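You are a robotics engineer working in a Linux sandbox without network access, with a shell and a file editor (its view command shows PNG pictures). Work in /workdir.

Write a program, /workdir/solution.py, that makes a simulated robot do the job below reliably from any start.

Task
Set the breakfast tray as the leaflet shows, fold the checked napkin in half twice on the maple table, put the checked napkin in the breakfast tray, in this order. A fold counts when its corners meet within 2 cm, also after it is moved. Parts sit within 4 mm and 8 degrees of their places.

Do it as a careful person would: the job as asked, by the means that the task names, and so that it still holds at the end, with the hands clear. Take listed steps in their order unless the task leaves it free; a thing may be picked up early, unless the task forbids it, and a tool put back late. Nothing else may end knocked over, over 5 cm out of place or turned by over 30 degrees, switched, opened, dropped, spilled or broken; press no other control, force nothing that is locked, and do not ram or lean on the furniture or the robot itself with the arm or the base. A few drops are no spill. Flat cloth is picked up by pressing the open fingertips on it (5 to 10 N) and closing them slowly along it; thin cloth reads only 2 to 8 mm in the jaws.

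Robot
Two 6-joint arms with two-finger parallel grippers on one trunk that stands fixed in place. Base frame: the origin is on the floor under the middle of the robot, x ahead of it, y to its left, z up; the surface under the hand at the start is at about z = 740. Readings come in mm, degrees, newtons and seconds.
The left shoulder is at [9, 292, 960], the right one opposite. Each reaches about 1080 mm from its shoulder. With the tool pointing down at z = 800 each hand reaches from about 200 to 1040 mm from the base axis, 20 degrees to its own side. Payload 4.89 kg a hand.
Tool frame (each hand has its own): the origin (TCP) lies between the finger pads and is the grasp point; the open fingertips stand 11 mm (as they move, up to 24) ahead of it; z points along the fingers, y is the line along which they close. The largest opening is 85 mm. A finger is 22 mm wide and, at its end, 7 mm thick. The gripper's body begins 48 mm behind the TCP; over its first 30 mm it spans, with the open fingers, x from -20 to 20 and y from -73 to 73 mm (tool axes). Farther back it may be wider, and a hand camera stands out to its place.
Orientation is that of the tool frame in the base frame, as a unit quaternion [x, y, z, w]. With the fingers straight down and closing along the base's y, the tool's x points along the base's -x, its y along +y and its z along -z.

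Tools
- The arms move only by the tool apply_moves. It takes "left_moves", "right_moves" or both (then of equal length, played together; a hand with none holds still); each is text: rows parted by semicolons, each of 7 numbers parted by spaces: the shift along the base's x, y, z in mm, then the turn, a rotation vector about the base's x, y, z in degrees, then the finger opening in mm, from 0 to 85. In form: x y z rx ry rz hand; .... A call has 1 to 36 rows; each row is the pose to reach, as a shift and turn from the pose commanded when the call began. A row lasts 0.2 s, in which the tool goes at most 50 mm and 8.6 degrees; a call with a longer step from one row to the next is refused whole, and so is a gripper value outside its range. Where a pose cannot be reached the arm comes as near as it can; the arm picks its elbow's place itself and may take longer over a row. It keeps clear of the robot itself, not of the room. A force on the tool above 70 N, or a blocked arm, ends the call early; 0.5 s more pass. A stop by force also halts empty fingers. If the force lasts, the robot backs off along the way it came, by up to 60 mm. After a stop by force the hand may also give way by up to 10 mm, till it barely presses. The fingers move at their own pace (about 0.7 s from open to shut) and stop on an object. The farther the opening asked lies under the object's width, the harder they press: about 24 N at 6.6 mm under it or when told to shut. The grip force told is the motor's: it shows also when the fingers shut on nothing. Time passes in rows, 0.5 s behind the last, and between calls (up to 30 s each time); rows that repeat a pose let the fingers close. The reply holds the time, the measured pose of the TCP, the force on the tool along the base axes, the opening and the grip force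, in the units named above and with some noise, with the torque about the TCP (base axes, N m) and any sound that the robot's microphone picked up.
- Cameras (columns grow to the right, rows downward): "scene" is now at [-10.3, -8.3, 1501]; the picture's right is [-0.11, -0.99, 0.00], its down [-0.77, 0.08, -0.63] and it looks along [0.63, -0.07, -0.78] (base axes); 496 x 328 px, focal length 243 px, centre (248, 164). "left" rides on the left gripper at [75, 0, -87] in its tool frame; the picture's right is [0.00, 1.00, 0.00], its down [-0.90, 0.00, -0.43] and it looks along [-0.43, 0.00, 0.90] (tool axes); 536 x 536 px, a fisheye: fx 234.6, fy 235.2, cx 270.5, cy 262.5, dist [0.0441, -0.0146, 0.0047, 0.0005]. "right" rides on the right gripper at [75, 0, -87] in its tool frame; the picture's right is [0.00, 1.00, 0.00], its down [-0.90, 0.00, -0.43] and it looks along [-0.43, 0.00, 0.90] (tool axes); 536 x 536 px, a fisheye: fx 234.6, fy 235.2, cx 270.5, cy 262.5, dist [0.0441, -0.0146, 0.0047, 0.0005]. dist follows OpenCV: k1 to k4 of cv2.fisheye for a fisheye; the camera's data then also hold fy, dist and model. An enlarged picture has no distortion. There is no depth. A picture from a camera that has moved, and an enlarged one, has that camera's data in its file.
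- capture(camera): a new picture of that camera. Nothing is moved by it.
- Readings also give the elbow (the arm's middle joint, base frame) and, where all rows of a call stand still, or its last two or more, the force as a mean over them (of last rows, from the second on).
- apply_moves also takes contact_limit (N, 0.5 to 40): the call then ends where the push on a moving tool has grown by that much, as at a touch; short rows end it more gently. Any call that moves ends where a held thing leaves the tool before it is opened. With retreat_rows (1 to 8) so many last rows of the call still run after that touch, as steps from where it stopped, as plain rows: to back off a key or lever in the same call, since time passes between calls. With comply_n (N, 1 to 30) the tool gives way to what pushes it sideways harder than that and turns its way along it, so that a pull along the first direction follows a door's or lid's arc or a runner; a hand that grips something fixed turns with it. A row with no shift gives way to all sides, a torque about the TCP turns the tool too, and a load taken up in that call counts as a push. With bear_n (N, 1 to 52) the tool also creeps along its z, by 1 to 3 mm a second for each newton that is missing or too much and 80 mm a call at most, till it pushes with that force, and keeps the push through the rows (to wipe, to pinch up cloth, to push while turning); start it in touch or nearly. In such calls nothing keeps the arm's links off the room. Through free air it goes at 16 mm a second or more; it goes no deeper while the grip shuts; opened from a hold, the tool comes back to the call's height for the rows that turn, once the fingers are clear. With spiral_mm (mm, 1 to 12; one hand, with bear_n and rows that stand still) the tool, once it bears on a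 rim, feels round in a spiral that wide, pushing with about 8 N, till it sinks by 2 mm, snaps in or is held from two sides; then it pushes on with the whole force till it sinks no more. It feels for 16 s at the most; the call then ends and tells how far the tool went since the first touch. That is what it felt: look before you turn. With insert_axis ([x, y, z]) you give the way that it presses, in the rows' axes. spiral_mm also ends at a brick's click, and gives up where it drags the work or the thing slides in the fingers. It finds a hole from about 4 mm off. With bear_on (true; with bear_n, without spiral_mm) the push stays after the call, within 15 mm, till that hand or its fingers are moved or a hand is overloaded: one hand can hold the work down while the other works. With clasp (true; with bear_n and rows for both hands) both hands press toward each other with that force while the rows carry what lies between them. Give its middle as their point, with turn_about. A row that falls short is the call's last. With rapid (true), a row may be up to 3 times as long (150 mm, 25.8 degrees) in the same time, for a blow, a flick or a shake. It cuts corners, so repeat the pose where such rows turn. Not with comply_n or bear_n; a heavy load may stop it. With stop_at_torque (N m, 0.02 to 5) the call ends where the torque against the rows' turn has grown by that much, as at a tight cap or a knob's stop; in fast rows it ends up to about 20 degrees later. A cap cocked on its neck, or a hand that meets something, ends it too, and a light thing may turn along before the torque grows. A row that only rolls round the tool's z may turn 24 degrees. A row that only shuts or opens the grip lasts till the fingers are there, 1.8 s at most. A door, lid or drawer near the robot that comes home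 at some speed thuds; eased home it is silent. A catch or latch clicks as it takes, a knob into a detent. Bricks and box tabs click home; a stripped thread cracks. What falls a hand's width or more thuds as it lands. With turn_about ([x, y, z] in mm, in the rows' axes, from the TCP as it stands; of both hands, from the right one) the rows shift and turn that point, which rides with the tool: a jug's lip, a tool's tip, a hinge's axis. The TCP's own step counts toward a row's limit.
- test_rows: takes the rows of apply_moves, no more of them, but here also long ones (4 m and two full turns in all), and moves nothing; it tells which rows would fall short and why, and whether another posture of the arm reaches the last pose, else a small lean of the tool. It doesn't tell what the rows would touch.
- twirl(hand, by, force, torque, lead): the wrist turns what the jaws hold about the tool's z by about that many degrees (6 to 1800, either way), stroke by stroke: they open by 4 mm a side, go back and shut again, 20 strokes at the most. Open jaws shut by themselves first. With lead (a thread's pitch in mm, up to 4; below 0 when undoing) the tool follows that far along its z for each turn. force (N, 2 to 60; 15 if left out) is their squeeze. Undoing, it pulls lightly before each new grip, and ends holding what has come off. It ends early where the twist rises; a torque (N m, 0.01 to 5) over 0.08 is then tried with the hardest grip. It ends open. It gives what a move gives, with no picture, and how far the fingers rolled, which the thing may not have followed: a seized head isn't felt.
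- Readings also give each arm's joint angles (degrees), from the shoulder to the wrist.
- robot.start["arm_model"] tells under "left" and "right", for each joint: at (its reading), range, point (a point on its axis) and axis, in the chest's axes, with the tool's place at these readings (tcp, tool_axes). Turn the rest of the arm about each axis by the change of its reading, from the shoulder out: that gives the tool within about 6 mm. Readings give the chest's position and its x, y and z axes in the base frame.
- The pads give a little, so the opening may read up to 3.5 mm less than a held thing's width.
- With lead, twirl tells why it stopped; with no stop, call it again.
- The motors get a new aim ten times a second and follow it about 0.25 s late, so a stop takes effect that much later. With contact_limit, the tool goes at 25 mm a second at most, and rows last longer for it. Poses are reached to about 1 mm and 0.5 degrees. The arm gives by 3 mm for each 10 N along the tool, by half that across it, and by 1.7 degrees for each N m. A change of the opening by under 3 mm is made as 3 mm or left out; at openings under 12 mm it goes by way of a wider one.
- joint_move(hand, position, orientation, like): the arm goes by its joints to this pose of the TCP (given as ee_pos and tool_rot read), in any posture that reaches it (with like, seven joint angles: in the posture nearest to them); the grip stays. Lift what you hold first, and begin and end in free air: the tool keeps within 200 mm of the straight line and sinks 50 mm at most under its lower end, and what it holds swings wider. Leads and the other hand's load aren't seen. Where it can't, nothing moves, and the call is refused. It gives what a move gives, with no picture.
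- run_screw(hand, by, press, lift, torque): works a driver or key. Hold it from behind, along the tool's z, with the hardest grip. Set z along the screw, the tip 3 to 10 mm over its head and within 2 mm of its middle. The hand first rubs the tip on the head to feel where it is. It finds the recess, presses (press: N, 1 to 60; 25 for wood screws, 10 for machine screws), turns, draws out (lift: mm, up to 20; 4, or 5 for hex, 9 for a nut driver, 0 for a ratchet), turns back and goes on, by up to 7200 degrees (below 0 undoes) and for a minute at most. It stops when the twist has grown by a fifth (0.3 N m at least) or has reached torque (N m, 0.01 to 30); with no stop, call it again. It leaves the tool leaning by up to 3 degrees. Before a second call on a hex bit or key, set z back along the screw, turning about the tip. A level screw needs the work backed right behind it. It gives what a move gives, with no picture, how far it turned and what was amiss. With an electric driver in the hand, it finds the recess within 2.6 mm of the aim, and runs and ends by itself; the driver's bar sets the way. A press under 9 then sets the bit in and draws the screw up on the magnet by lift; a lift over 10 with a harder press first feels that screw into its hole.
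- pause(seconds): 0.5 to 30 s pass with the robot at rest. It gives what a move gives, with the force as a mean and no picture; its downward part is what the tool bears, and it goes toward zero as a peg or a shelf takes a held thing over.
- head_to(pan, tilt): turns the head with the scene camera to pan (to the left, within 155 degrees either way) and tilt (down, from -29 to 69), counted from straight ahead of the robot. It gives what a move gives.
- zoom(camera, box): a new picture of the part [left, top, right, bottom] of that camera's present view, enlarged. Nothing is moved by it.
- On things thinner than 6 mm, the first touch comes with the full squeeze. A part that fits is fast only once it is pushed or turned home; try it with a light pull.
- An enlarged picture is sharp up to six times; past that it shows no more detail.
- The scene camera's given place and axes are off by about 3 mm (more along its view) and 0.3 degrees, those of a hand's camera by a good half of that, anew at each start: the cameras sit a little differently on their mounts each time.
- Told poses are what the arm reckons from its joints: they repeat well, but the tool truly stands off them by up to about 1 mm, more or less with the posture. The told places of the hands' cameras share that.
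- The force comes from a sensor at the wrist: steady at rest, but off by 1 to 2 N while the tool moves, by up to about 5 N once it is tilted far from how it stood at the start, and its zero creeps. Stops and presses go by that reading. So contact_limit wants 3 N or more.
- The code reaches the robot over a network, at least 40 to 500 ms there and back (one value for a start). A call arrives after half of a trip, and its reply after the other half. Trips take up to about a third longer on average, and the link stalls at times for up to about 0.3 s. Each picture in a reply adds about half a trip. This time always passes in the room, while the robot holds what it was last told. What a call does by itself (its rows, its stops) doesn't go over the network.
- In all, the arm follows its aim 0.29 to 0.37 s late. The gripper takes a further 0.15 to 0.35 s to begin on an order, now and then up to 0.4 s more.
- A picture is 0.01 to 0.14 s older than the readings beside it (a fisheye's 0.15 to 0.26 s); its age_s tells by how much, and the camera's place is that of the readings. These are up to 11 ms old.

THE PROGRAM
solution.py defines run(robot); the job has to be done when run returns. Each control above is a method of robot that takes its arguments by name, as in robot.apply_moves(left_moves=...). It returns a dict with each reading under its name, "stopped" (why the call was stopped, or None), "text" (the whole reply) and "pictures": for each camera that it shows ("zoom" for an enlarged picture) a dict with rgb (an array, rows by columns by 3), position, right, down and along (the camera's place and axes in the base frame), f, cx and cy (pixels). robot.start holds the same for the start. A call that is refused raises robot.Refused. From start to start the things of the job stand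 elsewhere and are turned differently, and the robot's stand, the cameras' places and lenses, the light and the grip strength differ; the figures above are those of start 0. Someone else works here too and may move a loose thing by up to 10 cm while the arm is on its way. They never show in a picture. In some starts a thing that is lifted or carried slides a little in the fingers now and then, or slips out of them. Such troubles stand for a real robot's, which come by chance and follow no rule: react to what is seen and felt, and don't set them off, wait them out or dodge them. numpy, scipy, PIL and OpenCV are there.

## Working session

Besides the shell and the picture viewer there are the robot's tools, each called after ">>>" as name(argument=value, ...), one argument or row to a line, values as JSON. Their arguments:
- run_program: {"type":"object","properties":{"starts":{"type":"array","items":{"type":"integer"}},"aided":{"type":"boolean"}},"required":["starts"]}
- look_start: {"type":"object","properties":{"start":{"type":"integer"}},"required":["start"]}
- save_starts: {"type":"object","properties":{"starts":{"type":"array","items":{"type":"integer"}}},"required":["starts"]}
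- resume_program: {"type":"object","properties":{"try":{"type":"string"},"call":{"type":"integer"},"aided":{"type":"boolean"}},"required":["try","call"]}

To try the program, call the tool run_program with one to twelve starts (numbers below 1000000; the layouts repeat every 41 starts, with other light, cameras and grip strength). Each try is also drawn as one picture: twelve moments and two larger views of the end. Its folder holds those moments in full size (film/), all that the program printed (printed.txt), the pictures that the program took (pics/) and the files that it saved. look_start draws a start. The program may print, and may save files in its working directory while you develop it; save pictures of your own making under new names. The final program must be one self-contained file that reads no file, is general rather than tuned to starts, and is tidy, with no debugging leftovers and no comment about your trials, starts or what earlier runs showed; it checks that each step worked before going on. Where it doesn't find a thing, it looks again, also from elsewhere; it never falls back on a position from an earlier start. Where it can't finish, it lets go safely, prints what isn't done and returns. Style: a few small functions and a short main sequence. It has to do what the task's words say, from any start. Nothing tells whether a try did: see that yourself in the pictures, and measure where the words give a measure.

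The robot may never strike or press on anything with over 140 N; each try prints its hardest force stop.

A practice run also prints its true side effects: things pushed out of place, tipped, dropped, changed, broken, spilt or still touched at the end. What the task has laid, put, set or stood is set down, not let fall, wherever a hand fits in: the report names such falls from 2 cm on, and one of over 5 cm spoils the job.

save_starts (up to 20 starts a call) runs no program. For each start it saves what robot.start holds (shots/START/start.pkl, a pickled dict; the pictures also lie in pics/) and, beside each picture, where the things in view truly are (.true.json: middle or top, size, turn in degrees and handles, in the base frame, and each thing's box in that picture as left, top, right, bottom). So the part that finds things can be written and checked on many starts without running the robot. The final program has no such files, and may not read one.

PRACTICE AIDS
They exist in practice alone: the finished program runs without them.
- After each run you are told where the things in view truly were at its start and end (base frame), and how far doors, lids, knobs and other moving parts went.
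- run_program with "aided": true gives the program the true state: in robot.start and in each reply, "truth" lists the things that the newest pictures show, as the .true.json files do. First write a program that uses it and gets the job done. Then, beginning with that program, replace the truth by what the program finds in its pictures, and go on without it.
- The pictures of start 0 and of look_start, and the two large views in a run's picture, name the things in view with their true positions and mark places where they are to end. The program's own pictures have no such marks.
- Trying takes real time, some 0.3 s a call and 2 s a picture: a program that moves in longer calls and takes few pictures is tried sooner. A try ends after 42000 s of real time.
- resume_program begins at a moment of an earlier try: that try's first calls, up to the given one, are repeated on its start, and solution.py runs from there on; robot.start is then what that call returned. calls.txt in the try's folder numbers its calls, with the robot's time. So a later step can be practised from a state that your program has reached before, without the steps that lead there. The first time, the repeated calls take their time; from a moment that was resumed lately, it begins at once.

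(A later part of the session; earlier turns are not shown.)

>>> run_program(
  starts=[2,3,4,6,8,9,11,12,14,15,17,18],
  aided=true,
)

```text
start 2: the program ran to its end; ended at 1160 s after 825 calls; force stops 1, the hardest at 100 N; side effects: none; picture: runs/028_start2/film.png
truly, at the start (base frame, mm): breakfast tray middle [817.0, -522.0, 751.0], turned 79.0 degrees; egg cup middle [722.0, 178.0, 766.0], turned -89.0 degrees; boiled egg middle [832.0, 181.0, 772.0], turned -89.0 degrees; egg cup middle [723.0, 98.0, 766.0], turned -89.0 degrees; boiled egg middle [833.0, 101.0, 772.0], turned -89.0 degrees; small salt shaker middle [638.0, 96.0, 772.0], turned -89.0 degrees; small pepper shaker middle [637.0, 176.0, 772.0], turned -89.0 degrees; checked napkin middle [761.0, -177.0, 762.0], its own corners [[813.0, -115.0, 762.0], [802.0, -260.0, 741.0], [806.0, -260.0, 741.0], [689.0, -119.0, 741.0]], 21% lying open; maple table top [722.0, -40.0, 740.0], turned -90.0 degrees; breakfast tray top [855.0, -530.0, 745.0], turned 79.0 degrees; grey side tray middle [742.0, 178.0, 749.0], turned -89.0 degrees
truly, at the end (base frame, mm): breakfast tray middle [817.0, -522.0, 751.0], turned 79.0 degrees; egg cup middle [681.0, -587.0, 767.0], turned 170.0 degrees; boiled egg middle [694.0, -519.0, 797.0], turned -94.0 degrees; egg cup middle [694.0, -521.0, 767.0], turned 81.0 degrees; boiled egg middle [682.0, -590.0, 797.0], turned -179.0 degrees; small salt shaker middle [705.0, -462.0, 773.0], turned 123.0 degrees; small pepper shaker middle [716.0, -407.0, 773.0], turned -101.0 degrees; checked napkin middle [863.0, -525.0, 751.0], its own corners [[933.0, -467.0, 746.0], [934.0, -476.0, 746.0], [954.0, -489.0, 750.0], [930.0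, -472.0, 747.0]], 26% lying open; maple table top [722.0, -40.0, 740.0], turned -90.0 degrees; breakfast tray top [855.0, -530.0, 745.0], turned 79.0 degrees; teal t-shirt middle [705.0, 500.0, 777.0], its own corners (two of the hem, then the upper outer ends) [[623.0, 490.0, 746.0], [693.0, 504.0, 745.0], [752.0, 402.0, 745.0], [647.0, 574.0, 745.0]], the middle of its top edge [794.0, 474.0, 746.0], 20% lying open; small white wash tub middle [707.0, 485.0, 782.0], turned -90.0 degrees
truly, parts that move: trash can lid turns from 0 (shut) to 94 (open) degrees: -0 at the start, -0 to -0 on the way, -0 at the end

start 3: the program ran to its end; ended at 1106 s after 607 calls; force stops 0; side effects: none; picture: runs/028_start3/film.png
truly, at the start (base frame, mm): breakfast tray middle [852.0, -486.0, 751.0], turned -94.0 degrees; egg cup middle [714.0, 206.0, 766.0], turned -87.0 degrees; boiled egg middle [824.0, 214.0, 772.0], turned -87.0 degrees; egg cup middle [719.0, 126.0, 766.0], turned -87.0 degrees; boiled egg middle [829.0, 134.0, 772.0], turned -87.0 degrees; small salt shaker middle [634.0, 121.0, 772.0], turned -87.0 degrees; small pepper shaker middle [629.0, 201.0, 772.0], turned -87.0 degrees; checked napkin middle [672.0, -176.0, 761.0], its own corners [[764.0, -171.0, 743.0], [698.0, -241.0, 741.0], [706.0, -264.0, 748.0], [556.0, -110.0, 741.0]], 25% lying open; maple table top [722.0, -40.0, 740.0], turned -90.0 degrees; breakfast tray top [813.0, -483.0, 745.0], turned -94.0 degrees; grey side tray middle [734.0, 207.0, 749.0], turned -87.0 degrees
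truly, at the end (base frame, mm): breakfast tray middle [852.0, -486.0, 751.0], turned -94.0 degrees; egg cup middle [974.0, -472.0, 767.0], turned -95.0 degrees; boiled egg middle [972.0, -473.0, 797.0], turned -80.0 degrees; egg cup middle [979.0, -406.0, 767.0], turned -87.0 degrees; boiled egg middle [977.0, -408.0, 797.0], turned -81.0 degrees; small salt shaker middle [970.0, -532.0, 773.0], turned -174.0 degrees; small pepper shaker middle [966.0, -588.0, 773.0], turned 16.0 degrees; checked napkin middle [809.0, -471.0, 750.0], its own corners [[738.0, -405.0, 747.0], [749.0, -398.0, 751.0], [746.0, -405.0, 746.0], [743.0, -404.0, 746.0]], 25% lying open; maple table top [722.0, -40.0, 740.0], turned -90.0 degrees; breakfast tray top [813.0, -483.0, 745.0], turned -94.0 degrees; teal t-shirt middle [706.0, 499.0, 777.0], its own corners (two of the hem, then the upper outer ends) [[623.0, 490.0, 746.0], [693.0, 504.0, 745.0], [752.0, 402.0, 745.0], [647.0, 574.0, 745.0]], the middle of its top edge [794.0, 474.0, 746.0], 20% lying open; small white wash tub middle [707.0, 485.0, 782.0], turned -90.0 degrees
truly, parts that move: trash can lid turns from 0 (shut) to 94 (open) degrees: -0 at the start, -0 to -0 on the way, -0 at the end

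start 4: the program ran to its end; ended at 1099 s after 630 calls; force stops 0; side effects: none; picture: runs/028_start4/film.png
truly, at the start (base frame, mm): breakfast tray middle [866.0, -555.0, 751.0], turned 88.0 degrees; egg cup middle [718.0, 153.0, 766.0], turned -91.0 degrees; boiled egg middle [828.0, 153.0, 772.0], turned -91.0 degrees; egg cup middle [717.0, 73.0, 766.0], turned -91.0 degrees; boiled egg middle [827.0, 73.0, 772.0], turned -91.0 degrees; small salt shaker middle [632.0, 74.0, 772.0], turned -91.0 degrees; small pepper shaker middle [633.0, 154.0, 772.0], turned -91.0 degrees; checked napkin middle [811.0, -218.0, 762.0], its own corners [[839.0, -160.0, 744.0], [849.0, -270.0, 741.0], [836.0, -302.0, 765.0], [739.0, -212.0, 744.0]], 21% lying open; maple table top [722.0, -90.0, 740.0], turned -90.0 degrees; breakfast tray top [905.0, -556.0, 745.0], turned 88.0 degrees; teal t-shirt middle [706.0, 449.0, 777.0], its own corners (two of the hem, then the upper outer ends) [[623.0, 440.0, 746.0], [693.0, 454.0, 745.0], [752.0, 352.0, 745.0], [647.0, 524.0, 745.0]], the middle of its top edge [794.0, 424.0, 746.0], 20% lying open; small white wash tub middle [707.0, 435.0, 782.0], turned -90.0 degrees
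truly, at the end (base frame, mm): breakfast tray middle [866.0, -555.0, 751.0], turned 88.0 degrees; egg cup middle [745.0, -575.0, 767.0], turned -179.0 degrees; boiled egg middle [743.0, -574.0, 797.0], turned -175.0 degrees; egg cup middle [744.0, -641.0, 767.0], turned -176.0 degrees; boiled egg middle [742.0, -640.0, 797.0], turned -171.0 degrees; small salt shaker middle [746.0, -514.0, 773.0], turned 98.0 degrees; small pepper shaker middle [747.0, -457.0, 773.0], turned 177.0 degrees; checked napkin middle [487.0, -51.0, 743.0], its own corners [[468.0, 102.0, 742.0], [380.0, 69.0, 741.0], [394.0, -204.0, 741.0], [475.0, -165.0, 741.0]], 60% lying open; maple table top [722.0, -90.0, 740.0], turned -90.0 degrees; breakfast tray top [905.0, -556.0, 745.0], turned 88.0 degrees; teal t-shirt middle [706.0, 449.0, 777.0], its own corners (two of the hem, then the upper outer ends) [[623.0, 440.0, 746.0], [693.0, 454.0, 745.0], [752.0, 352.0, 745.0], [647.0, 524.0, 745.0]], the middle of its top edge [794.0, 424.0, 746.0], 20% lying open; small white wash tub middle [707.0, 435.0, 782.0], turned -90.0 degrees
truly, parts that move: trash can lid turns from 0 (shut) to 94 (open) degrees: -0 at the start, -0 to -0 on the way, -0 at the end

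start 6: the program ran to its end; ended at 1453 s after 946 calls; force stops 0; side effects: none; picture: runs/028_start6/film.png
truly, at the start (base frame, mm): breakfast tray middle [862.0, -451.0, 751.0], turned 80.0 degrees; egg cup middle [734.0, 235.0, 766.0], turned -91.0 degrees; boiled egg middle [844.0, 235.0, 772.0], turned -91.0 degrees; egg cup middle [733.0, 155.0, 766.0], turned -91.0 degrees; boiled egg middle [843.0, 155.0, 772.0], turned -91.0 degrees; small salt shaker middle [648.0, 156.0, 772.0], turned -91.0 degrees; small pepper shaker middle [649.0, 236.0, 772.0], turned -91.0 degrees; checked napkin middle [700.0, -134.0, 762.0], its own corners [[771.0, -73.0, 741.0], [723.0, -185.0, 741.0], [722.0, -200.0, 765.0], [624.0, -43.0, 741.0]], 24% lying open; maple table top [722.0, 10.0, 740.0], turned -90.0 degrees; breakfast tray top [900.0, -458.0, 745.0], turned 80.0 degrees; grey side tray middle [754.0, 235.0, 749.0], turned -91.0 degrees
truly, at the end (base frame, mm): breakfast tray middle [862.0, -451.0, 751.0], turned 80.0 degrees; egg cup middle [738.0, -451.0, 767.0], turned -100.0 degrees; boiled egg middle [724.0, -518.0, 797.0], turned -114.0 degrees; egg cup middle [726.0, -516.0, 767.0], turned 120.0 degrees; boiled egg middle [737.0, -450.0, 797.0], turned -93.0 degrees; small salt shaker middle [633.0, 108.0, 759.0], turned -120.0 degrees; small pepper shaker middle [384.0, -13.0, 755.0], turned -139.0 degrees; checked napkin middle [394.0, 55.0, 751.0], its own corners [[336.0, 205.0, 741.0], [337.0, -81.0, 741.0], [328.0, -84.0, 741.0], [344.0, 202.0, 746.0]], 46% lying open; maple table top [722.0, 10.0, 740.0], turned -90.0 degrees; breakfast tray top [900.0, -458.0, 745.0], turned 80.0 degrees; teal t-shirt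 middle [706.0, 549.0, 777.0], its own corners (two of the hem, then the upper outer ends) [[623.0, 540.0, 746.0], [693.0, 554.0, 745.0], [752.0, 452.0, 745.0], [647.0, 624.0, 745.0]], the middle of its top edge [794.0, 524.0, 746.0], 20% lying open; small white wash tub middle [707.0, 535.0, 782.0], turned -90.0 degrees
truly, parts that move: trash can lid turns from 0 (shut) to 94 (open) degrees: -0 at the start, -0 to -0 on the way, -0 at the end

start 8: the program ran to its end; ended at 878 s after 513 calls; force stops 0; side effects: none; picture: runs/028_start8/film.png
truly, at the start (base frame, mm): breakfast tray middle [665.0, -620.0, 751.0], turned 82.0 degrees; egg cup middle [715.0, 45.0, 766.0], turned -90.0 degrees; boiled egg middle [825.0, 46.0, 772.0], turned -90.0 degrees; egg cup middle [714.0, -35.0, 766.0], turned -90.0 degrees; boiled egg middle [824.0, -34.0, 772.0], turned -90.0 degrees; small salt shaker middle [629.0, -34.0, 772.0], turned -90.0 degrees; small pepper shaker middle [630.0, 46.0, 772.0], turned -90.0 degrees; checked napkin middle [746.0, -263.0, 757.0], its own corners [[824.0, -225.0, 741.0], [767.0, -314.0, 741.0], [775.0, -363.0, 741.0], [633.0, -248.0, 741.0]], 26% lying open; maple table top [722.0, -190.0, 740.0], turned -90.0 degrees; breakfast tray top [704.0, -626.0, 745.0], turned 82.0 degrees; teal t-shirt middle [705.0, 350.0, 777.0], its own corners (two of the hem, then the upper outer ends) [[623.0, 340.0, 746.0], [693.0, 354.0, 745.0], [752.0, 252.0, 745.0], [647.0, 424.0, 745.0]], the middle of its top edge [794.0, 324.0, 746.0], 20% lying open; small white wash tub middle [707.0, 335.0, 782.0], turned -90.0 degrees; fire extinguisher middle [921.0, 811.0, 1109.0], turned 0.0 degrees
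truly, at the end (base frame, mm): breakfast tray middle [665.0, -620.0, 751.0], turned 82.0 degrees; egg cup middle [533.0, -690.0, 767.0], turned -169.0 degrees; boiled egg middle [541.0, -623.0, 797.0], turned -173.0 degrees; egg cup middle [542.0, -625.0, 767.0], turned 151.0 degrees; boiled egg middle [534.0, -688.0, 797.0], turned -168.0 degrees; small salt shaker middle [551.0, -564.0, 773.0], turned -176.0 degrees; small pepper shaker middle [559.0, -509.0, 773.0], turned 180.0 degrees; checked napkin middle [718.0, -642.0, 750.0], its own corners [[791.0, -582.0, 746.0], [776.0, -565.0, 752.0], [798.0, -583.0, 751.0], [787.0, -574.0, 746.0]], 27% lying open; maple table top [722.0, -190.0, 740.0], turned -90.0 degrees; breakfast tray top [704.0, -626.0, 745.0], turned 82.0 degrees; teal t-shirt middle [705.0, 350.0, 777.0], its own corners (two of the hem, then the upper outer ends) [[623.0, 340.0, 746.0], [693.0, 354.0, 745.0], [752.0, 252.0, 745.0], [647.0, 424.0, 745.0]], the middle of its top edge [794.0, 324.0, 746.0], 20% lying open

start 9: the program ran to its end; ended at 729 s after 412 calls; force stops 0; side effects: none; picture: runs/028_start9/film.png
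truly, at the start (base frame, mm): breakfast tray middle [733.0, -459.0, 751.0], turned -94.0 degrees; egg cup middle [718.0, 161.0, 766.0], turned -90.0 degrees; boiled egg middle [828.0, 163.0, 772.0], turned -90.0 degrees; egg cup middle [719.0, 81.0, 766.0], turned -90.0 degrees; boiled egg middle [829.0, 83.0, 772.0], turned -90.0 degrees; small salt shaker middle [634.0, 81.0, 772.0], turned -90.0 degrees; small pepper shaker middle [633.0, 161.0, 772.0], turned -90.0 degrees; checked napkin middle [753.0, -158.0, 761.0], its own corners [[817.0, -106.0, 741.0], [792.0, -219.0, 741.0], [754.0, -272.0, 751.0], [666.0, -86.0, 741.0]], 29% lying open; maple table top [722.0, -90.0, 740.0], turned -90.0 degrees; breakfast tray top [694.0, -456.0, 745.0], turned -94.0 degrees; grey side tray middle [738.0, 161.0, 749.0], turned -90.0 degrees; small white wash tub middle [707.0, 435.0, 782.0], turned -90.0 degrees; teal t-shirt middle [705.0, 450.0, 777.0], its own corners (two of the hem, then the upper outer ends) [[623.0, 440.0, 746.0], [693.0, 454.0, 745.0], [752.0, 352.0, 745.0], [647.0, 524.0, 745.0]], the middle of its top edge [794.0, 424.0, 746.0], 20% lying open
truly, at the end (base frame, mm): breakfast tray middle [733.0, -459.0, 751.0], turned -94.0 degrees; egg cup middle [860.0, -378.0, 767.0], turned -91.0 degrees; boiled egg middle [856.0, -442.0, 797.0], turned -86.0 degrees; egg cup middle [856.0, -444.0, 767.0], turned 93.0 degrees; boiled egg middle [858.0, -378.0, 797.0], turned -81.0 degrees; small salt shaker middle [851.0, -505.0, 773.0], turned 179.0 degrees; small pepper shaker middle [847.0, -561.0, 773.0], turned 178.0 degrees; checked napkin middle [674.0, -443.0, 748.0], its own corners [[611.0, -518.0, 751.0], [606.0, -511.0, 746.0],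 [611.0, -513.0, 747.0], [615.0, -518.0, 749.0]], 26% lying open; maple table top [722.0, -90.0, 740.0], turned -90.0 degrees; breakfast tray top [694.0, -456.0, 745.0], turned -94.0 degrees; teal t-shirt middle [705.0, 450.0, 777.0], its own corners (two of the hem, then the upper outer ends) [[623.0, 440.0, 746.0], [693.0, 454.0, 745.0], [752.0, 352.0, 745.0], [647.0, 524.0, 745.0]], the middle of its top edge [794.0, 424.0, 746.0], 20% lying open; small white wash tub middle [707.0, 435.0, 782.0], turned -90.0 degrees
truly, parts that move: trash can lid turns from 0 (shut) to 94 (open) degrees: -0 at the start, -0 to -0 on the way, -0 at the end

start 11: the program ran to its end; ended at 815 s after 537 calls; force stops 0; side effects: none; picture: runs/028_start11/film.png
truly, at the start (base frame, mm): breakfast tray middle [806.0, -638.0, 751.0], turned 89.0 degrees; egg cup middle [764.0, 35.0, 766.0], turned -92.0 degrees; boiled egg middle [874.0, 32.0, 772.0], turned -92.0 degrees; egg cup middle [761.0, -45.0, 766.0], turned -92.0 degrees; boiled egg middle [871.0, -48.0, 772.0], turned -92.0 degrees; small salt shaker middle [676.0, -42.0, 772.0], turned -92.0 degrees; small pepper shaker middle [679.0, 38.0, 772.0], turned -92.0 degrees; checked napkin middle [797.0, -260.0, 762.0], its own corners [[848.0, -210.0, 741.0], [825.0, -326.0, 743.0], [836.0, -344.0, 741.0], [732.0, -249.0, 741.0]], 22% lying open; maple table top [772.0, -190.0, 740.0], turned -90.0 degrees; breakfast tray top [845.0, -638.0, 745.0], turned 89.0 degrees; grey side tray middle [784.0, 34.0, 749.0], turned -92.0 degrees
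truly, at the end (base frame, mm): breakfast tray middle [806.0, -638.0, 751.0], turned 89.0 degrees; egg cup middle [686.0, -659.0, 767.0], turned -172.0 degrees; boiled egg middle [683.0, -658.0, 797.0], turned -166.0 degrees; egg cup middle [685.0, -726.0, 767.0], turned -168.0 degrees; boiled egg middle [684.0, -724.0, 797.0], turned -163.0 degrees; small salt shaker middle [686.0, -598.0, 773.0], turned -170.0 degrees; small pepper shaker middle [687.0, -542.0, 773.0], turned 23.0 degrees; checked napkin middle [859.0, -638.0, 748.0], its own corners [[922.0, -566.0, 752.0], [919.0, -565.0, 751.0], [917.0, -563.0, 748.0], [924.0, -567.0, 748.0]], 26% lying open; maple table top [772.0, -190.0, 740.0], turned -90.0 degrees; breakfast tray top [845.0, -638.0, 745.0], turned 89.0 degrees

start 12: the program ran to its end; ended at 783 s after 646 calls; force stops 1, the hardest at 79 N; side effects: none; picture: runs/028_start12/film.png
truly, at the start (base frame, mm): breakfast tray middle [727.0, -546.0, 751.0], turned -22.0 degrees; egg cup middle [709.0, 98.0, 766.0], turned -91.0 degrees; boiled egg middle [819.0, 97.0, 772.0], turned -91.0 degrees; egg cup middle [708.0, 18.0, 766.0], turned -91.0 degrees; boiled egg middle [818.0, 17.0, 772.0], turned -91.0 degrees; small salt shaker middle [623.0, 19.0, 772.0], turned -91.0 degrees; small pepper shaker middle [624.0, 99.0, 772.0], turned -91.0 degrees; checked napkin middle [739.0, -268.0, 764.0], its own corners [[790.0, -209.0, 753.0], [768.0, -333.0, 741.0], [781.0, -354.0, 752.0], [650.0, -244.0, 741.0]], 22% lying open; maple table top [722.0, -140.0, 740.0], turned -90.0 degrees; breakfast tray top [712.0, -583.0, 745.0], turned -22.0 degrees; grey side tray middle [729.0, 97.0, 749.0], turned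 -91.0 degrees
truly, at the end (base frame, mm): breakfast tray middle [727.0, -546.0, 751.0], turned -22.0 degrees; egg cup middle [690.0, -400.0, 767.0], turned -129.0 degrees; boiled egg middle [689.0, -398.0, 797.0], turned -125.0 degrees; egg cup middle [751.0, -425.0, 767.0], turned -126.0 degrees; boiled egg middle [753.0, -424.0, 797.0], turned -122.0 degrees; small salt shaker middle [690.0, 3.0, 759.0], turned 24.0 degrees; small pepper shaker middle [624.0, 99.0, 772.0], turned -91.0 degrees; checked napkin middle [706.0, -564.0, 748.0], its own corners [[616.0, -604.0, 751.0], [622.0, -606.0, 746.0], [622.0, -608.0, 746.0], [619.0, -609.0, 749.0]], 26% lying open; maple table top [722.0, -140.0, 740.0], turned -90.0 degrees; breakfast tray top [712.0, -583.0, 745.0], turned -22.0 degrees; teal t-shirt middle [705.0, 400.0, 777.0], its own corners (two of the hem, then the upper outer ends) [[623.0, 390.0, 746.0], [693.0, 404.0, 745.0], [752.0, 302.0, 745.0], [647.0, 474.0, 745.0]], the middle of its top edge [794.0, 374.0, 746.0], 20% lying open; small white wash tub middle [707.0, 385.0, 782.0], turned -90.0 degrees
truly, parts that move: trash can lid turns from 0 (shut) to 94 (open) degrees: -0 at the start, -0 to -0 on the way, -0 at the end

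start 14: the program ran to its end; ended at 921 s after 584 calls; force stops 0; side effects: none; picture: runs/028_start14/film.png
truly, at the start (base frame, mm): breakfast tray middle [724.0, -459.0, 751.0], turned -90.0 degrees; egg cup middle [720.0, 88.0, 766.0], turned -88.0 degrees; boiled egg middle [830.0, 93.0, 772.0], turned -88.0 degrees; egg cup middle [723.0, 8.0, 766.0], turned -88.0 degrees; boiled egg middle [833.0, 14.0, 772.0], turned -88.0 degrees; small salt shaker middle [638.0, 4.0, 772.0], turned -88.0 degrees; small pepper shaker middle [635.0, 84.0, 772.0], turned -88.0 degrees; checked napkin middle [729.0, -212.0, 761.0], its own corners [[799.0, -171.0, 755.0], [744.0, -270.0, 741.0], [763.0, -306.0, 741.0], [676.0, -119.0, 743.0]], 21% lying open; maple table top [722.0, -140.0, 740.0], turned -90.0 degrees; breakfast tray top [685.0, -459.0, 745.0], turned -90.0 degrees; grey side tray middle [740.0, 88.0, 749.0], turned -88.0 degrees
truly, at the end (base frame, mm): breakfast tray middle [724.0, -459.0, 751.0], turned -90.0 degrees; egg cup middle [845.0, -369.0, 767.0], turned -79.0 degrees; boiled egg middle [846.0, -437.0, 797.0], turned -167.0 degrees; egg cup middle [845.0, -435.0, 767.0], turned 22.0 degrees; boiled egg middle [844.0, -367.0, 797.0], turned -70.0 degrees; small salt shaker middle [846.0, -497.0, 773.0], turned -168.0 degrees; small pepper shaker middle [847.0, -553.0, 773.0], turned -173.0 degrees; checked napkin middle [498.0, -176.0, 752.0], its own corners [[475.0, -28.0, 741.0], [395.0, -269.0, 741.0], [591.0, -238.0, 741.0], [548.0, -96.0, 741.0]], 41% lying open; maple table top [722.0, -140.0, 740.0], turned -90.0 degrees; breakfast tray top [685.0, -460.0, 745.0], turned -90.0 degrees; teal t-shirt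 middle [705.0, 400.0, 777.0], its own corners (two of the hem, then the upper outer ends) [[623.0, 390.0, 746.0], [693.0, 404.0, 745.0], [752.0, 302.0, 745.0], [647.0, 474.0, 745.0]], the middle of its top edge [794.0, 374.0, 746.0], 20% lying open; small white wash tub middle [707.0, 385.0, 782.0], turned -90.0 degrees

start 15: the program ran to its end; ended at 683 s after 451 calls; force stops 0; side effects: none; picture: runs/028_start15/film.png
truly, at the start (base frame, mm): breakfast tray middle [759.0, -534.0, 751.0], turned -34.0 degrees; egg cup middle [768.0, 39.0, 766.0], turned -88.0 degrees; boiled egg middle [877.0, 45.0, 772.0], turned -88.0 degrees; egg cup middle [771.0, -41.0, 766.0], turned -88.0 degrees; boiled egg middle [881.0, -35.0, 772.0], turned -88.0 degrees; small salt shaker middle [686.0, -45.0, 772.0], turned -88.0 degrees; small pepper shaker middle [683.0, 35.0, 772.0], turned -88.0 degrees; checked napkin middle [830.0, -308.0, 762.0], its own corners [[921.0, -252.0, 741.0], [868.0, -363.0, 741.0], [870.0, -361.0, 742.0], [715.0, -220.0, 749.0]], 26% lying open; maple table top [772.0, -190.0, 740.0], turned -90.0 degrees; breakfast tray top [738.0, -567.0, 745.0], turned -34.0 degrees; grey side tray middle [788.0, 40.0, 749.0], turned -88.0 degrees; teal t-shirt middle [755.0, 350.0, 777.0], its own corners (two of the hem, then the upper outer ends) [[673.0, 340.0, 746.0], [743.0, 354.0, 745.0], [802.0, 252.0, 745.0], [697.0, 424.0, 745.0]], the middle of its top edge [844.0, 324.0, 746.0], 20% lying open; small white wash tub middle [757.0, 335.0, 782.0], turned -90.0 degrees
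truly, at the end (base frame, mm): breakfast tray middle [759.0, -534.0, 751.0], turned -34.0 degrees; egg cup middle [753.0, -385.0, 767.0], turned -118.0 degrees; boiled egg middle [752.0, -383.0, 797.0], turned -110.0 degrees; egg cup middle [808.0, -420.0, 767.0], turned -117.0 degrees; boiled egg middle [810.0, -419.0, 797.0], turned -109.0 degrees; small salt shaker middle [858.0, -455.0, 773.0], turned -91.0 degrees; small pepper shaker middle [905.0, -486.0, 773.0], turned -128.0 degrees; checked napkin middle [737.0, -548.0, 749.0], its own corners [[638.0, -569.0, 746.0], [655.0, -558.0, 758.0], [646.0, -566.0, 746.0], [648.0, -572.0, 746.0]], 27% lying open; maple table top [772.0, -190.0, 740.0], turned -90.0 degrees; breakfast tray top [738.0, -567.0, 745.0], turned -34.0 degrees

start 17: the program ran to its end; ended at 936 s after 569 calls; force stops 0; side effects: none; picture: runs/028_start17/film.png
truly, at the start (base frame, mm): breakfast tray middle [723.0, -439.0, 751.0], turned 28.0 degrees; egg cup middle [722.0, 137.0, 766.0], turned -86.0 degrees; boiled egg middle [832.0, 146.0, 772.0], turned -86.0 degrees; egg cup middle [727.0, 57.0, 766.0], turned -86.0 degrees; boiled egg middle [837.0, 66.0, 772.0], turned -86.0 degrees; small salt shaker middle [643.0, 52.0, 772.0], turned -86.0 degrees; small pepper shaker middle [637.0, 132.0, 772.0], turned -86.0 degrees; checked napkin middle [799.0, -161.0, 762.0], its own corners [[863.0, -111.0, 742.0], [819.0, -224.0, 741.0], [838.0, -225.0, 741.0], [715.0, -90.0, 741.0]], 21% lying open; maple table top [722.0, -90.0, 740.0], turned -90.0 degrees; breakfast tray top [741.0, -474.0, 745.0], turned 28.0 degrees; grey side tray middle [742.0, 138.0, 749.0], turned -86.0 degrees
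truly, at the end (base frame, mm): breakfast tray middle [723.0, -439.0, 751.0], turned 28.0 degrees; egg cup middle [589.0, -373.0, 767.0], turned -128.0 degrees; boiled egg middle [590.0, -371.0, 797.0], turned -111.0 degrees; egg cup middle [647.0, -343.0, 767.0], turned -119.0 degrees; boiled egg middle [644.0, -343.0, 797.0], turned -111.0 degrees; small salt shaker middle [701.0, -315.0, 773.0], turned -116.0 degrees; small pepper shaker middle [750.0, -289.0, 773.0], turned 70.0 degrees; checked napkin middle [475.0, 164.0, 749.0], its own corners [[550.0, 278.0, 748.0], [465.0, 239.0, 741.0], [531.0, 54.0, 746.0], [530.0, 237.0, 757.0]], 39% lying open; maple table top [722.0, -90.0, 740.0], turned -90.0 degrees; breakfast tray top [741.0, -474.0, 745.0], turned 28.0 degrees; teal t-shirt middle [706.0, 449.0, 777.0], its own corners (two of the hem, then the upper outer ends) [[623.0, 440.0, 746.0], [693.0, 454.0, 745.0], [752.0, 352.0, 745.0], [647.0, 524.0, 745.0]], the middle of its top edge [794.0, 424.0, 746.0], 20% lying open; small white wash tub middle [707.0, 435.0, 782.0], turned -90.0 degrees

start 18: the program ran to its end; ended at 947 s after 662 calls; force stops 0; side effects: none; picture: runs/028_start18/film.png
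truly, at the start (base frame, mm): breakfast tray middle [680.0, -494.0, 751.0], turned -30.0 degrees; egg cup middle [710.0, 129.0, 766.0], turned -87.0 degrees; boiled egg middle [820.0, 135.0, 772.0], turned -87.0 degrees; egg cup middle [714.0, 49.0, 766.0], turned -87.0 degrees; boiled egg middle [824.0, 55.0, 772.0], turned -87.0 degrees; small salt shaker middle [629.0, 45.0, 772.0], turned -87.0 degrees; small pepper shaker middle [626.0, 124.0, 772.0], turned -87.0 degrees; checked napkin middle [731.0, -172.0, 758.0], its own corners [[807.0, -162.0, 756.0], [756.0, -248.0, 741.0], [761.0, -279.0, 742.0], [728.0, -82.0, 748.0]], 23% lying open; maple table top [722.0, -90.0, 740.0], turned -90.0 degrees; breakfast tray top [660.0, -527.0, 745.0], turned -30.0 degrees; grey side tray middle [730.0, 129.0, 749.0], turned -87.0 degrees
truly, at the end (base frame, mm): breakfast tray middle [680.0, -494.0, 751.0], turned -31.0 degrees; egg cup middle [722.0, -379.0, 767.0], turned -123.0 degrees; boiled egg middle [665.0, -343.0, 797.0], turned -111.0 degrees; egg cup middle [665.0, -344.0, 767.0], turned 60.0 degrees; boiled egg middle [719.0, -379.0, 797.0], turned -112.0 degrees; small salt shaker middle [774.0, -410.0, 773.0], turned -124.0 degrees; small pepper shaker middle [823.0, -438.0, 773.0], turned 51.0 degrees; checked napkin middle [650.0, -513.0, 750.0], its own corners [[567.0, -542.0, 746.0], [566.0, -546.0, 749.0], [557.0, -548.0, 752.0], [555.0, -545.0, 752.0]], 26% lying open; maple table top [722.0, -90.0, 740.0], turned -90.0 degrees; breakfast tray top [660.0, -528.0, 745.0], turned -31.0 degrees; teal t-shirt middle [705.0, 450.0, 777.0], its own corners (two of the hem, then the upper outer ends) [[623.0, 440.0, 746.0], [693.0, 454.0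, 745.0], [752.0, 352.0, 745.0], [647.0, 524.0, 745.0]], the middle of its top edge [794.0, 424.0, 746.0], 20% lying open; small white wash tub middle [707.0, 435.0, 782.0], turned -90.0 degrees
```

```bash
cd /workdir; for s in 2 3 4 6 8 9; do echo "=== $s"; sed '/^TRAY t/q' runs/028_start$s/log.txt | grep -v "^    egg\|^look\|^half" | cut -c1-260; done
```

```text
=== 2

check v1 call 14 t 10 real 39 open 0.21 top 75 [147, 4, 183, 126, 147, 181] a 0.21 box [121, 123] stray 33 pinch [7.2] pinch [2.0] un [2.0] trail right
calib [1.5,1.4] [-12.6,7] [-0.6,-0]
egg cu t56 c41 found [-6.2,6.8] tilt 0 see [0.5,-0.7] w 48.0  TOPPLE yaw -67
egg cu t84 c54 found [-6.5,5.5] fallen None None (0, -89.0) tilt 3 see [0.3,-0.8] w 47.6  w 47.6 seat [-0.6,-0.1] False high [0.6,0.1,0.4]  sits [0.2,-1.2]
egg cu t119 c83 found [4.4,-3.8] fallen [1.6,-1.2] [-0.34,0.94,0] (83, -165.0) tilt 0 see [1.6,-1.2] w 47.2  moved True t 145
egg cu t152 c107 found [14.4,5.6] fallen [-0.4,-0.2] [-1,0,0] (82, -98.0) tilt 55 see [-8.4,-0.2] w 48.0  moved True t 183
egg cu t190 c131 found [17.2,3.6] fallen None None (0, 74.0) tilt 0 see [0.9,-0.2] w 46.8  w 46.8 seat [-0.5,0.6] False high [-0.1,0,0.2]  sits [0.6,-0.1]
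egg    t221 c148 found [-9.8,4.7] tilt 11 see [1.4,-0.5] w 41.6  w 41.6 seat [0.5,-1] [0.2,-1.2] high [0.9,-0,5.4]  rel [1,-1,6]
egg    t302 c201 found [-10.1,4.7] tilt 21 see [2.2,-0.1] w 41.6  w 41.6 seat [-0.8,0.9] [0.6,-0.1] high [0.8,-0.3,6.8]  rel [-1,-1,7]
salt s t367 c250 found [-3.2,1.2] fallen None None (90, -152.0)
salt s t384 c266 found ? fallen ? [0.5,-0.87,0] None tilt 0 see ? w 24.0 MISS tilt 0 see ? w 51.6 MISS moved False t 415
salt s t422 c294 found ? fallen None None None
salt s t440 c310 found ? fallen None None None
salt s t456 c326 found ? fallen ? [1,0,0] None tilt 0 see ? w 51.6 MISS [STOP call 336: stopped in row 12 (right hand): the force on the tool passed its limit] tilt 0 see ? w 80.4 MISS moved False t 486
salt s t490 c352 found ? fallen None None None
salt s t506 c368 found ? fallen ? [0.94,0.34,0] None tilt 0 see ? w 24.0 MISS tilt 0 see ? w 51.2 MISS moved False t 535
salt s t539 c396 found ? fallen None None None
salt s t555 c412 found ? fallen None None None
salt s t571 c428 found ? fallen None None None
salt s t587 c444 found ? fallen ? [-0,-1,0] None tilt 0 see ? w 24.8 MISS tilt 0 see ? w 50.8 MISS moved False t 614
salt s t618 c472 found ? fallen ? [0,1,0] None tilt 0 see ? w 54.0 MISS tilt 0 see ? w 79.2 MISS moved False t 646
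salt s t651 c498 found ? fallen None None None
salt s t667 c514 found ? fallen ? [-0.34,0.94,0] None tilt 0 see [1.7,3.1] w 51.2 MISS tilt 0 see [1.7,3.1] w 59.2  moved True t 710
salt s t717 c544 found [7.4,7.4] fallen [0.2,-0.1] [-0.98,-0.17,0] (90, -85.0) tilt 55 see [-7.7,-1.5] w 30.0  moved True t 748
salt s t756 c569 found [-8.6,4.6] tilt 0 see [-0.2,0.1] w 30.0  w 30.0 seat [-0.2,1] False high [-0.5,0.5,0.8]  sits [0.1,0.4]
pepper t784 c586 found [-7.1,6.2] tilt 0 see [0.7,0.1] w 30.0  w 30.0 seat [0.2,0.6] False high [0.3,-0.3,1.3]  sits [0.3,-0.2]
TRAY t 810.1 real 3688
=== 3

check v1 call 14 t 13 real 49 open 0.25 top 62 [96, 25, 215, 217, 110, 193] a 0.26 box [121, 155] stray 36 pinch [4.4] un [3.7] trail right
calib [-1.6,0.7] [-3.9,0.7] [0.1,-0.3]
pepper t53 c35 found [-11.8,0.8] tilt 0 see [1,1.1] w 30.0  TOPPLE yaw 90
egg cu t84 c48 found [-12.6,2.5] fallen None None (0, -87.0) tilt 12 see [0.1,0.8] w 48.1  w 48.1 seat [1.1,0.2] False high [0.4,0.4,1.3]  sits [2,2.2]
egg cu t116 c65 found [-12.3,0.4] fallen None None (0, -87.0) tilt 11 see [0.4,0.7] w 47.7  [STOP call 72: stopped in row 5 (right hand): the held thing left the tool; the comma] w 43.7 seat [-0.9,-1] False
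egg cu t144 c79 found [-13.1,0.8] fallen None None (0, -93.0) tilt 11 see [-0.4,0.6] w 47.4  w 46.6 seat [-1.1,-1] False high [-0,0.3,-2.9]  sits [2.1,1.8]
egg    t179 c97 found [-16.9,-0] tilt 13 see [1.4,1.1] w 41.4  w 41.4 seat [1.7,0.8] [2,2.2] high [0.4,0.2,5.2]  rel [1,1,6]
egg    t276 c150 found [-17.6,-1.2] tilt 23 see [3.1,1.6] w 41.4  w 41.4 seat [-1.3,-0.4] [2.1,1.8] high [-0.5,0,6.2]  rel [-1,0,6]
salt s t401 c218 found [-11.6,1.4] tilt 12 see [0.8,1.5] w 24.8 MISS
salt s t420 c228 found [-12.5,1.2] tilt 12 see [0.8,1.3] w 29.6  w 29.6 seat [-1.8,-1.8] False [STOP call 241: stopped in row 2 (right hand): it sank and bears again, or is held fro] high [1.5,-0.4,1.3]  sits [1.8,-0.6]
pepper t463 c258 found [-32,6.6] fallen [-0.2,0.6] [-0,-1,0] (90, 0.0) tilt 0 see [-0.2,0.6] w 29.6  moved True t 496
pepper t504 c282 found [3.2,1.8] fallen [0.4,-0] [-1,0,0] (90, -90.0) tilt 55 see [-7.6,-0] w 29.2  moved True t 539
pepper t548 c306 found [-21.2,3.2] tilt 13 see [1.2,1.6] w 30.0  w 30.0 seat [-1.8,-0.6] False [STOP call 319: stopped in row 2 (right hand): it sank and bears again, or is held fro] high [0.8,-1.8,0.5]  sits [1.5,-0.6]
TRAY t 592.6 real 2704
=== 4

check v1 call 14 t 11 real 53 open 0.21 top 61 [110, 42, 134, 113, 144, 124] a 0.21 box [131, 107] stray 31 pinch [1.6] un [1.6] trail right
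calib [1.1,-0.5] [-6.9,1.7] [1.1,0.7]
salt s t49 c35 found [-5.4,5.9] tilt 0 see [1.4,0.7] w 30.0  TOPPLE yaw 80
egg cu t76 c48 found [-5.1,7.5] fallen None None (0, -91.0) tilt 0 see [1.2,0.3] w 48.0  w 48.0 seat [-0.3,-1.8] False high [0.6,0.2,0.5]  sits [1.4,-1.1]
egg cu t106 c65 found [-5.1,6.1] fallen None None (0, -91.0) tilt 0 see [1.1,0.4] w 47.2  w 47.2 seat [-1,-0.2] False high [0.6,0,0.9]  sits [1.9,-1.5]
egg    t137 c82 found [-9.2,5.6] tilt 7 see [1.5,0.3] w 41.6  w 41.6 seat [0.5,-0.6] [1.4,-1.1] high [0.4,0.2,3.6]  rel [0,0,3]
egg    t227 c135 found [-9,5.4] tilt 17 see [1.7,0.2] w 41.6  w 41.6 seat [-0.2,-0.6] [1.9,-1.5] high [0.1,0.2,5.5]  rel [1,-1,6]
salt s t321 c199 found [-4.6,11.8] fallen [1.5,0.6] [-0.17,-0.98,0] (90, -10.0) tilt 0 see [1.5,0.6] w 29.6  moved True t 350
salt s t357 c223 found [10.4,4.8] fallen [0.4,-0.2] [-1,0,0] (90, -90.0) tilt 55 see [-7.6,-0.2] w 29.6  moved True t 390
salt s t398 c247 found ? fallen None None None
salt s t417 c263 found ? fallen ? [0.87,-0.5,0] None tilt 0 see ? w 24.4 MISS tilt 0 see ? w 50.8 MISS moved False t 453
salt s t460 c291 found [-9.4,3.8] tilt 0 see [1.3,-0.3] w 29.6  w 29.6 seat [-1.4,1.4] False high [-0.2,-0.3,0.9]  sits [1.2,-0.7]
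pepper t491 c308 found [-5.4,6.2] tilt 0 see [1.7,0.9] w 30.0  w 30.0 seat [-1,1.4] False high [0,0.2,1.5]  sits [1.3,-1.4]
TRAY t 520.2 real 2347
=== 6

check v1 call 14 t 10 real 40 open 0.24 top 63 [122, 28, 187, 150, 138, 173] a 0.24 box [116, 177] stray 24 pinch [7.0] pinch [8.9] un [1.9] trail right
calib [2.4,-0.4] [-3.9,4.5] [-0.9,1.5]
egg cu t60 c41 found [-2,1.4] tilt 2 see [-0.7,0.5] w 47.7  TOPPLE yaw 58
egg cu t86 c54 found [-0.9,-0.2] fallen None None (0, -91.0) tilt 14 see [-0.7,0.2] w 46.6  w 46.6 seat [0.2,0.2] False high [0.2,0.4,1.2]  sits [1.8,1.6]
egg cu t120 c82 found [9.2,9.8] fallen [-1.1,0.4] [-0.5,-0.87,0] (83, -37.0) tilt 0 see [-1.1,0.4] w 45.9  moved True t 147
egg cu t154 c106 found [-18.8,0.8] fallen [-2.8,0.4] [-0.98,0.17,0] (83, -96.0) tilt 55 see [-10.7,1.8] w 47.7  moved True t 186
egg cu t194 c130 found [20.6,-0.8] fallen None None (0, 117.0) tilt 0 see [-0.2,0.5] w 48.5  w 48.5 seat [-1,-0.8] False high [0,0.4,0.2]  sits [0.3,1.6]
egg    t225 c147 found [-6.5,-1.7] tilt 20 see [-0.8,0.6] w 41.4  w 41.4 seat [1,0.4] [1.8,1.6] high [0.3,0.3,6.1]  rel [1,1,6]
egg    t288 c185 found [-6.1,-2] tilt 31 see [0.1,1.7] w 41.4  w 39.6 seat [-0.8,-0.1] [0.3,1.6] high [0.6,0.4,7.4]  rel [-5,-3,8]
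salt s t379 c249 found [0.8,-5.6] fallen [1.3,0.4] [-0.17,0.98,0] (89, 14.0) tilt 0 see [1.3,0.4] w 31.8  moved True t 411
salt s t418 c273 found [16.8,0.4] fallen [13.6,1] [1,0,0] (90, 90.0) tilt 0 see [13.6,1] w 29.6  moved True t 449
salt s t456 c297 found [4.6,0.2] fallen [-11,1.6] [-1,0,0] (90, -87.0) tilt 55 see [-19,1.6] w 51.1 MISS moved False t 474
salt s t482 c318 found ? fallen None None None
salt s t500 c334 found ? fallen None None None
salt s t517 c350 found ? fallen None None None
salt s t534 c366 found ? fallen ? [-0,-1,0] None tilt 0 see ? w 24.4 MISS tilt 0 see ? w 51.1 MISS moved False t 563
salt s t568 c394 found ? fallen None None None
salt s t585 c410 found ? fallen None None None
salt s t603 c426 found ? fallen ? [0.98,0.17,0] None tilt 0 see ? w 24.4 MISS tilt 0 see ? w 51.4 MISS moved False t 632
salt s t637 c454 found ? fallen None None None
salt s t653 c470 found ? fallen None None None
salt s t669 c486 found ? fallen None None None
salt s t686 c502 found ? fallen None None None
salt s t704 c518 found ? fallen ? [1,0,0] None tilt 0 see ? w 24.4 MISS tilt 0 see ? w 49.6 MISS moved False t 735
salt s t743 c546 found ? fallen ? [-1,0,0] None tilt 55 see [-18,3.6] w 52.5 MISS moved False t 763
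salt s t771 c567 found ? fallen ? [-0.17,-0.98,0] None tilt 0 see ? w 24.1 MISS tilt 0 see ? w 78.4 MISS moved False t 807
salt s t814 c594 found ? fallen ? [-1,0,0] None tilt 0 see ? w 21.1 MISS tilt 0 see ? w 51.4 MISS moved False t 846
END Trouble('the salt shaker does not come to its place')

TRAY t 850.5 real 4079
=== 8

check v1 call 14 t 10 real 46 open 0.26 top 58 [106, 50, 183, 192, 146, 149] a 0.27 box [139, 157] stray 17 [[74,62,1],[17,-26,1],[25,-76,1],[-117,40,1]] pinch [2.0] un [2.0] trail right
calib [1.1,-0.5] [0.2,3.9] [5.2,4.9]
egg cu t47 c35 found [5.9,8.5] tilt 0 see [1.3,0.3] w 48.4  TOPPLE yaw -2
egg cu t75 c48 found [6,7.5] fallen None None (0, -90.0) tilt 0 see [0.7,0.3] w 43.2 MISS
egg cu t94 c58 found [5.3,7.6] fallen None None (0, -88.0) tilt 0 see [0.6,-0.5] w 48.4  w 48.4 seat [-7.9,-0.3] False high [-0.1,-0,1.8]  sits [1.1,-1]
egg cu t130 c86 found [26.8,3.4] fallen [0,0] [-1,0,0] (83, -95.0) tilt 55 see [-8,0] w 47.6  [STOP call 94: stopped in row 5 (right hand): the held thing left the tool; the comma] moved True t 162
egg cu t170 c111 found [29.4,-2.2] fallen None None (0, -148.0) tilt 0 see [0.8,0.6] w 47.2  [STOP call 118: stopped in row 6 (right hand): the held thing left the tool; the comma] w 42.8 seat [-1,-0.2] False
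egg cu t203 c136 found [30.8,-4.6] fallen None None (0, -145.0) tilt 0 see [1,0.5] w 48.4  w 48.0 seat [-1.4,-0.2] False high [-0.2,-0,0.6]  sits [0.9,-1]
egg    t236 c153 found [2.3,6.5] tilt 0 see [1.1,-0.3] w 41.2  w 41.2 seat [-3.4,0] [1.1,-1] high [0.3,-0.3,3.3]  rel [0,-1,4]
egg    t299 c191 found [1.9,6.7] tilt 6 see [0.1,-0.2] w 41.6  w 41.6 seat [1.1,-0.3] [0.9,-1] high [0.3,-0.5,4.4]  rel [1,-1,4]
salt s t339 c214 found [4.6,6.8] tilt 0 see [0.8,0.5] w 29.6  w 29.6 seat [2.6,1.1] False high [-0.1,0.1,0.1]  sits [0.5,-0.6]
pepper t367 c231 found [4.4,7.2] tilt 0 see [0.7,0.6] w 30.0  w 30.0 seat [3.8,0.6] False high [0.3,-0.3,0.8]  sits [0.8,-0.3]
TRAY t 396.2 real 1843
=== 9

check v1 call 14 t 13 real 53 open 0.29 top 72 [116, 66, 206, 152, 178, 183] a 0.30 box [155, 155] stray 21 pinch [4.1] un [2.0] trail right
calib [-2.8,-0.7] [-5,3.8] [1,-0.2]
egg cu t53 c35 found [-5.5,4.1] tilt 0 see [0.6,-0.1] w 48.1  TOPPLE yaw -103
egg cu t82 c48 found [-3.5,3.3] fallen None None (0, -90.0) tilt 1 see [1.7,-0.1] w 47.6  w 47.6 seat [0.2,0.6] False high [-0.1,0.3,0.6]  sits [2,-0.1]
egg cu t122 c76 found [7.8,1.6] fallen [-0.2,-1.4] [0.34,0.94,0] (83, 160.0) tilt 0 see [-0.2,-1.4] w 47.6  moved True t 156
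egg cu t164 c100 found [14.8,2.8] fallen [0,-0.6] [-1,0,0] (84, -91.0) tilt 55 see [-8,-0.6] w 47.3  moved True t 200
egg cu t209 c124 found [17.8,-2.2] fallen None None (0, 77.0) tilt 0 see [1.5,-0.9] w 48.1  w 48.1 seat [-0.6,-0.6] False high [0.1,0.1,0.1]  sits [0.7,-0.1]
egg    t247 c142 found [-9.1,1.5] tilt 8 see [0.7,-0.7] w 41.5  w 41.5 seat [0.7,1.1] [2,-0.1] high [0.2,0.3,4.9]  rel [2,1,5]
egg    t312 c180 found [-1.4,3.1] tilt 20 see [1.8,-0.7] w 41.5  w 41.5 seat [-0.5,-1] [0.7,-0.1] high [-0.2,-0,6.7]  rel [0,0,7]
salt s t380 c218 found [-5.6,3.2] tilt 0 see [0.8,0.3] w 29.9  w 29.9 seat [-0.6,-1.1] False high [-0.1,-0.3,0.6]  sits [1.1,-2]
pepper t411 c235 found [-4.6,3.3] tilt 0 see [1.8,0] w 24.9 MISS
pepper t431 c245 found [-5.4,2.6] tilt 0 see [1.3,-0.4] w 29.9  w 29.9 seat [-0.6,-0.7] False high [-0.7,0.1,1.6]  sits [0.7,-1.6]
TRAY t 465.0 real 2204
```

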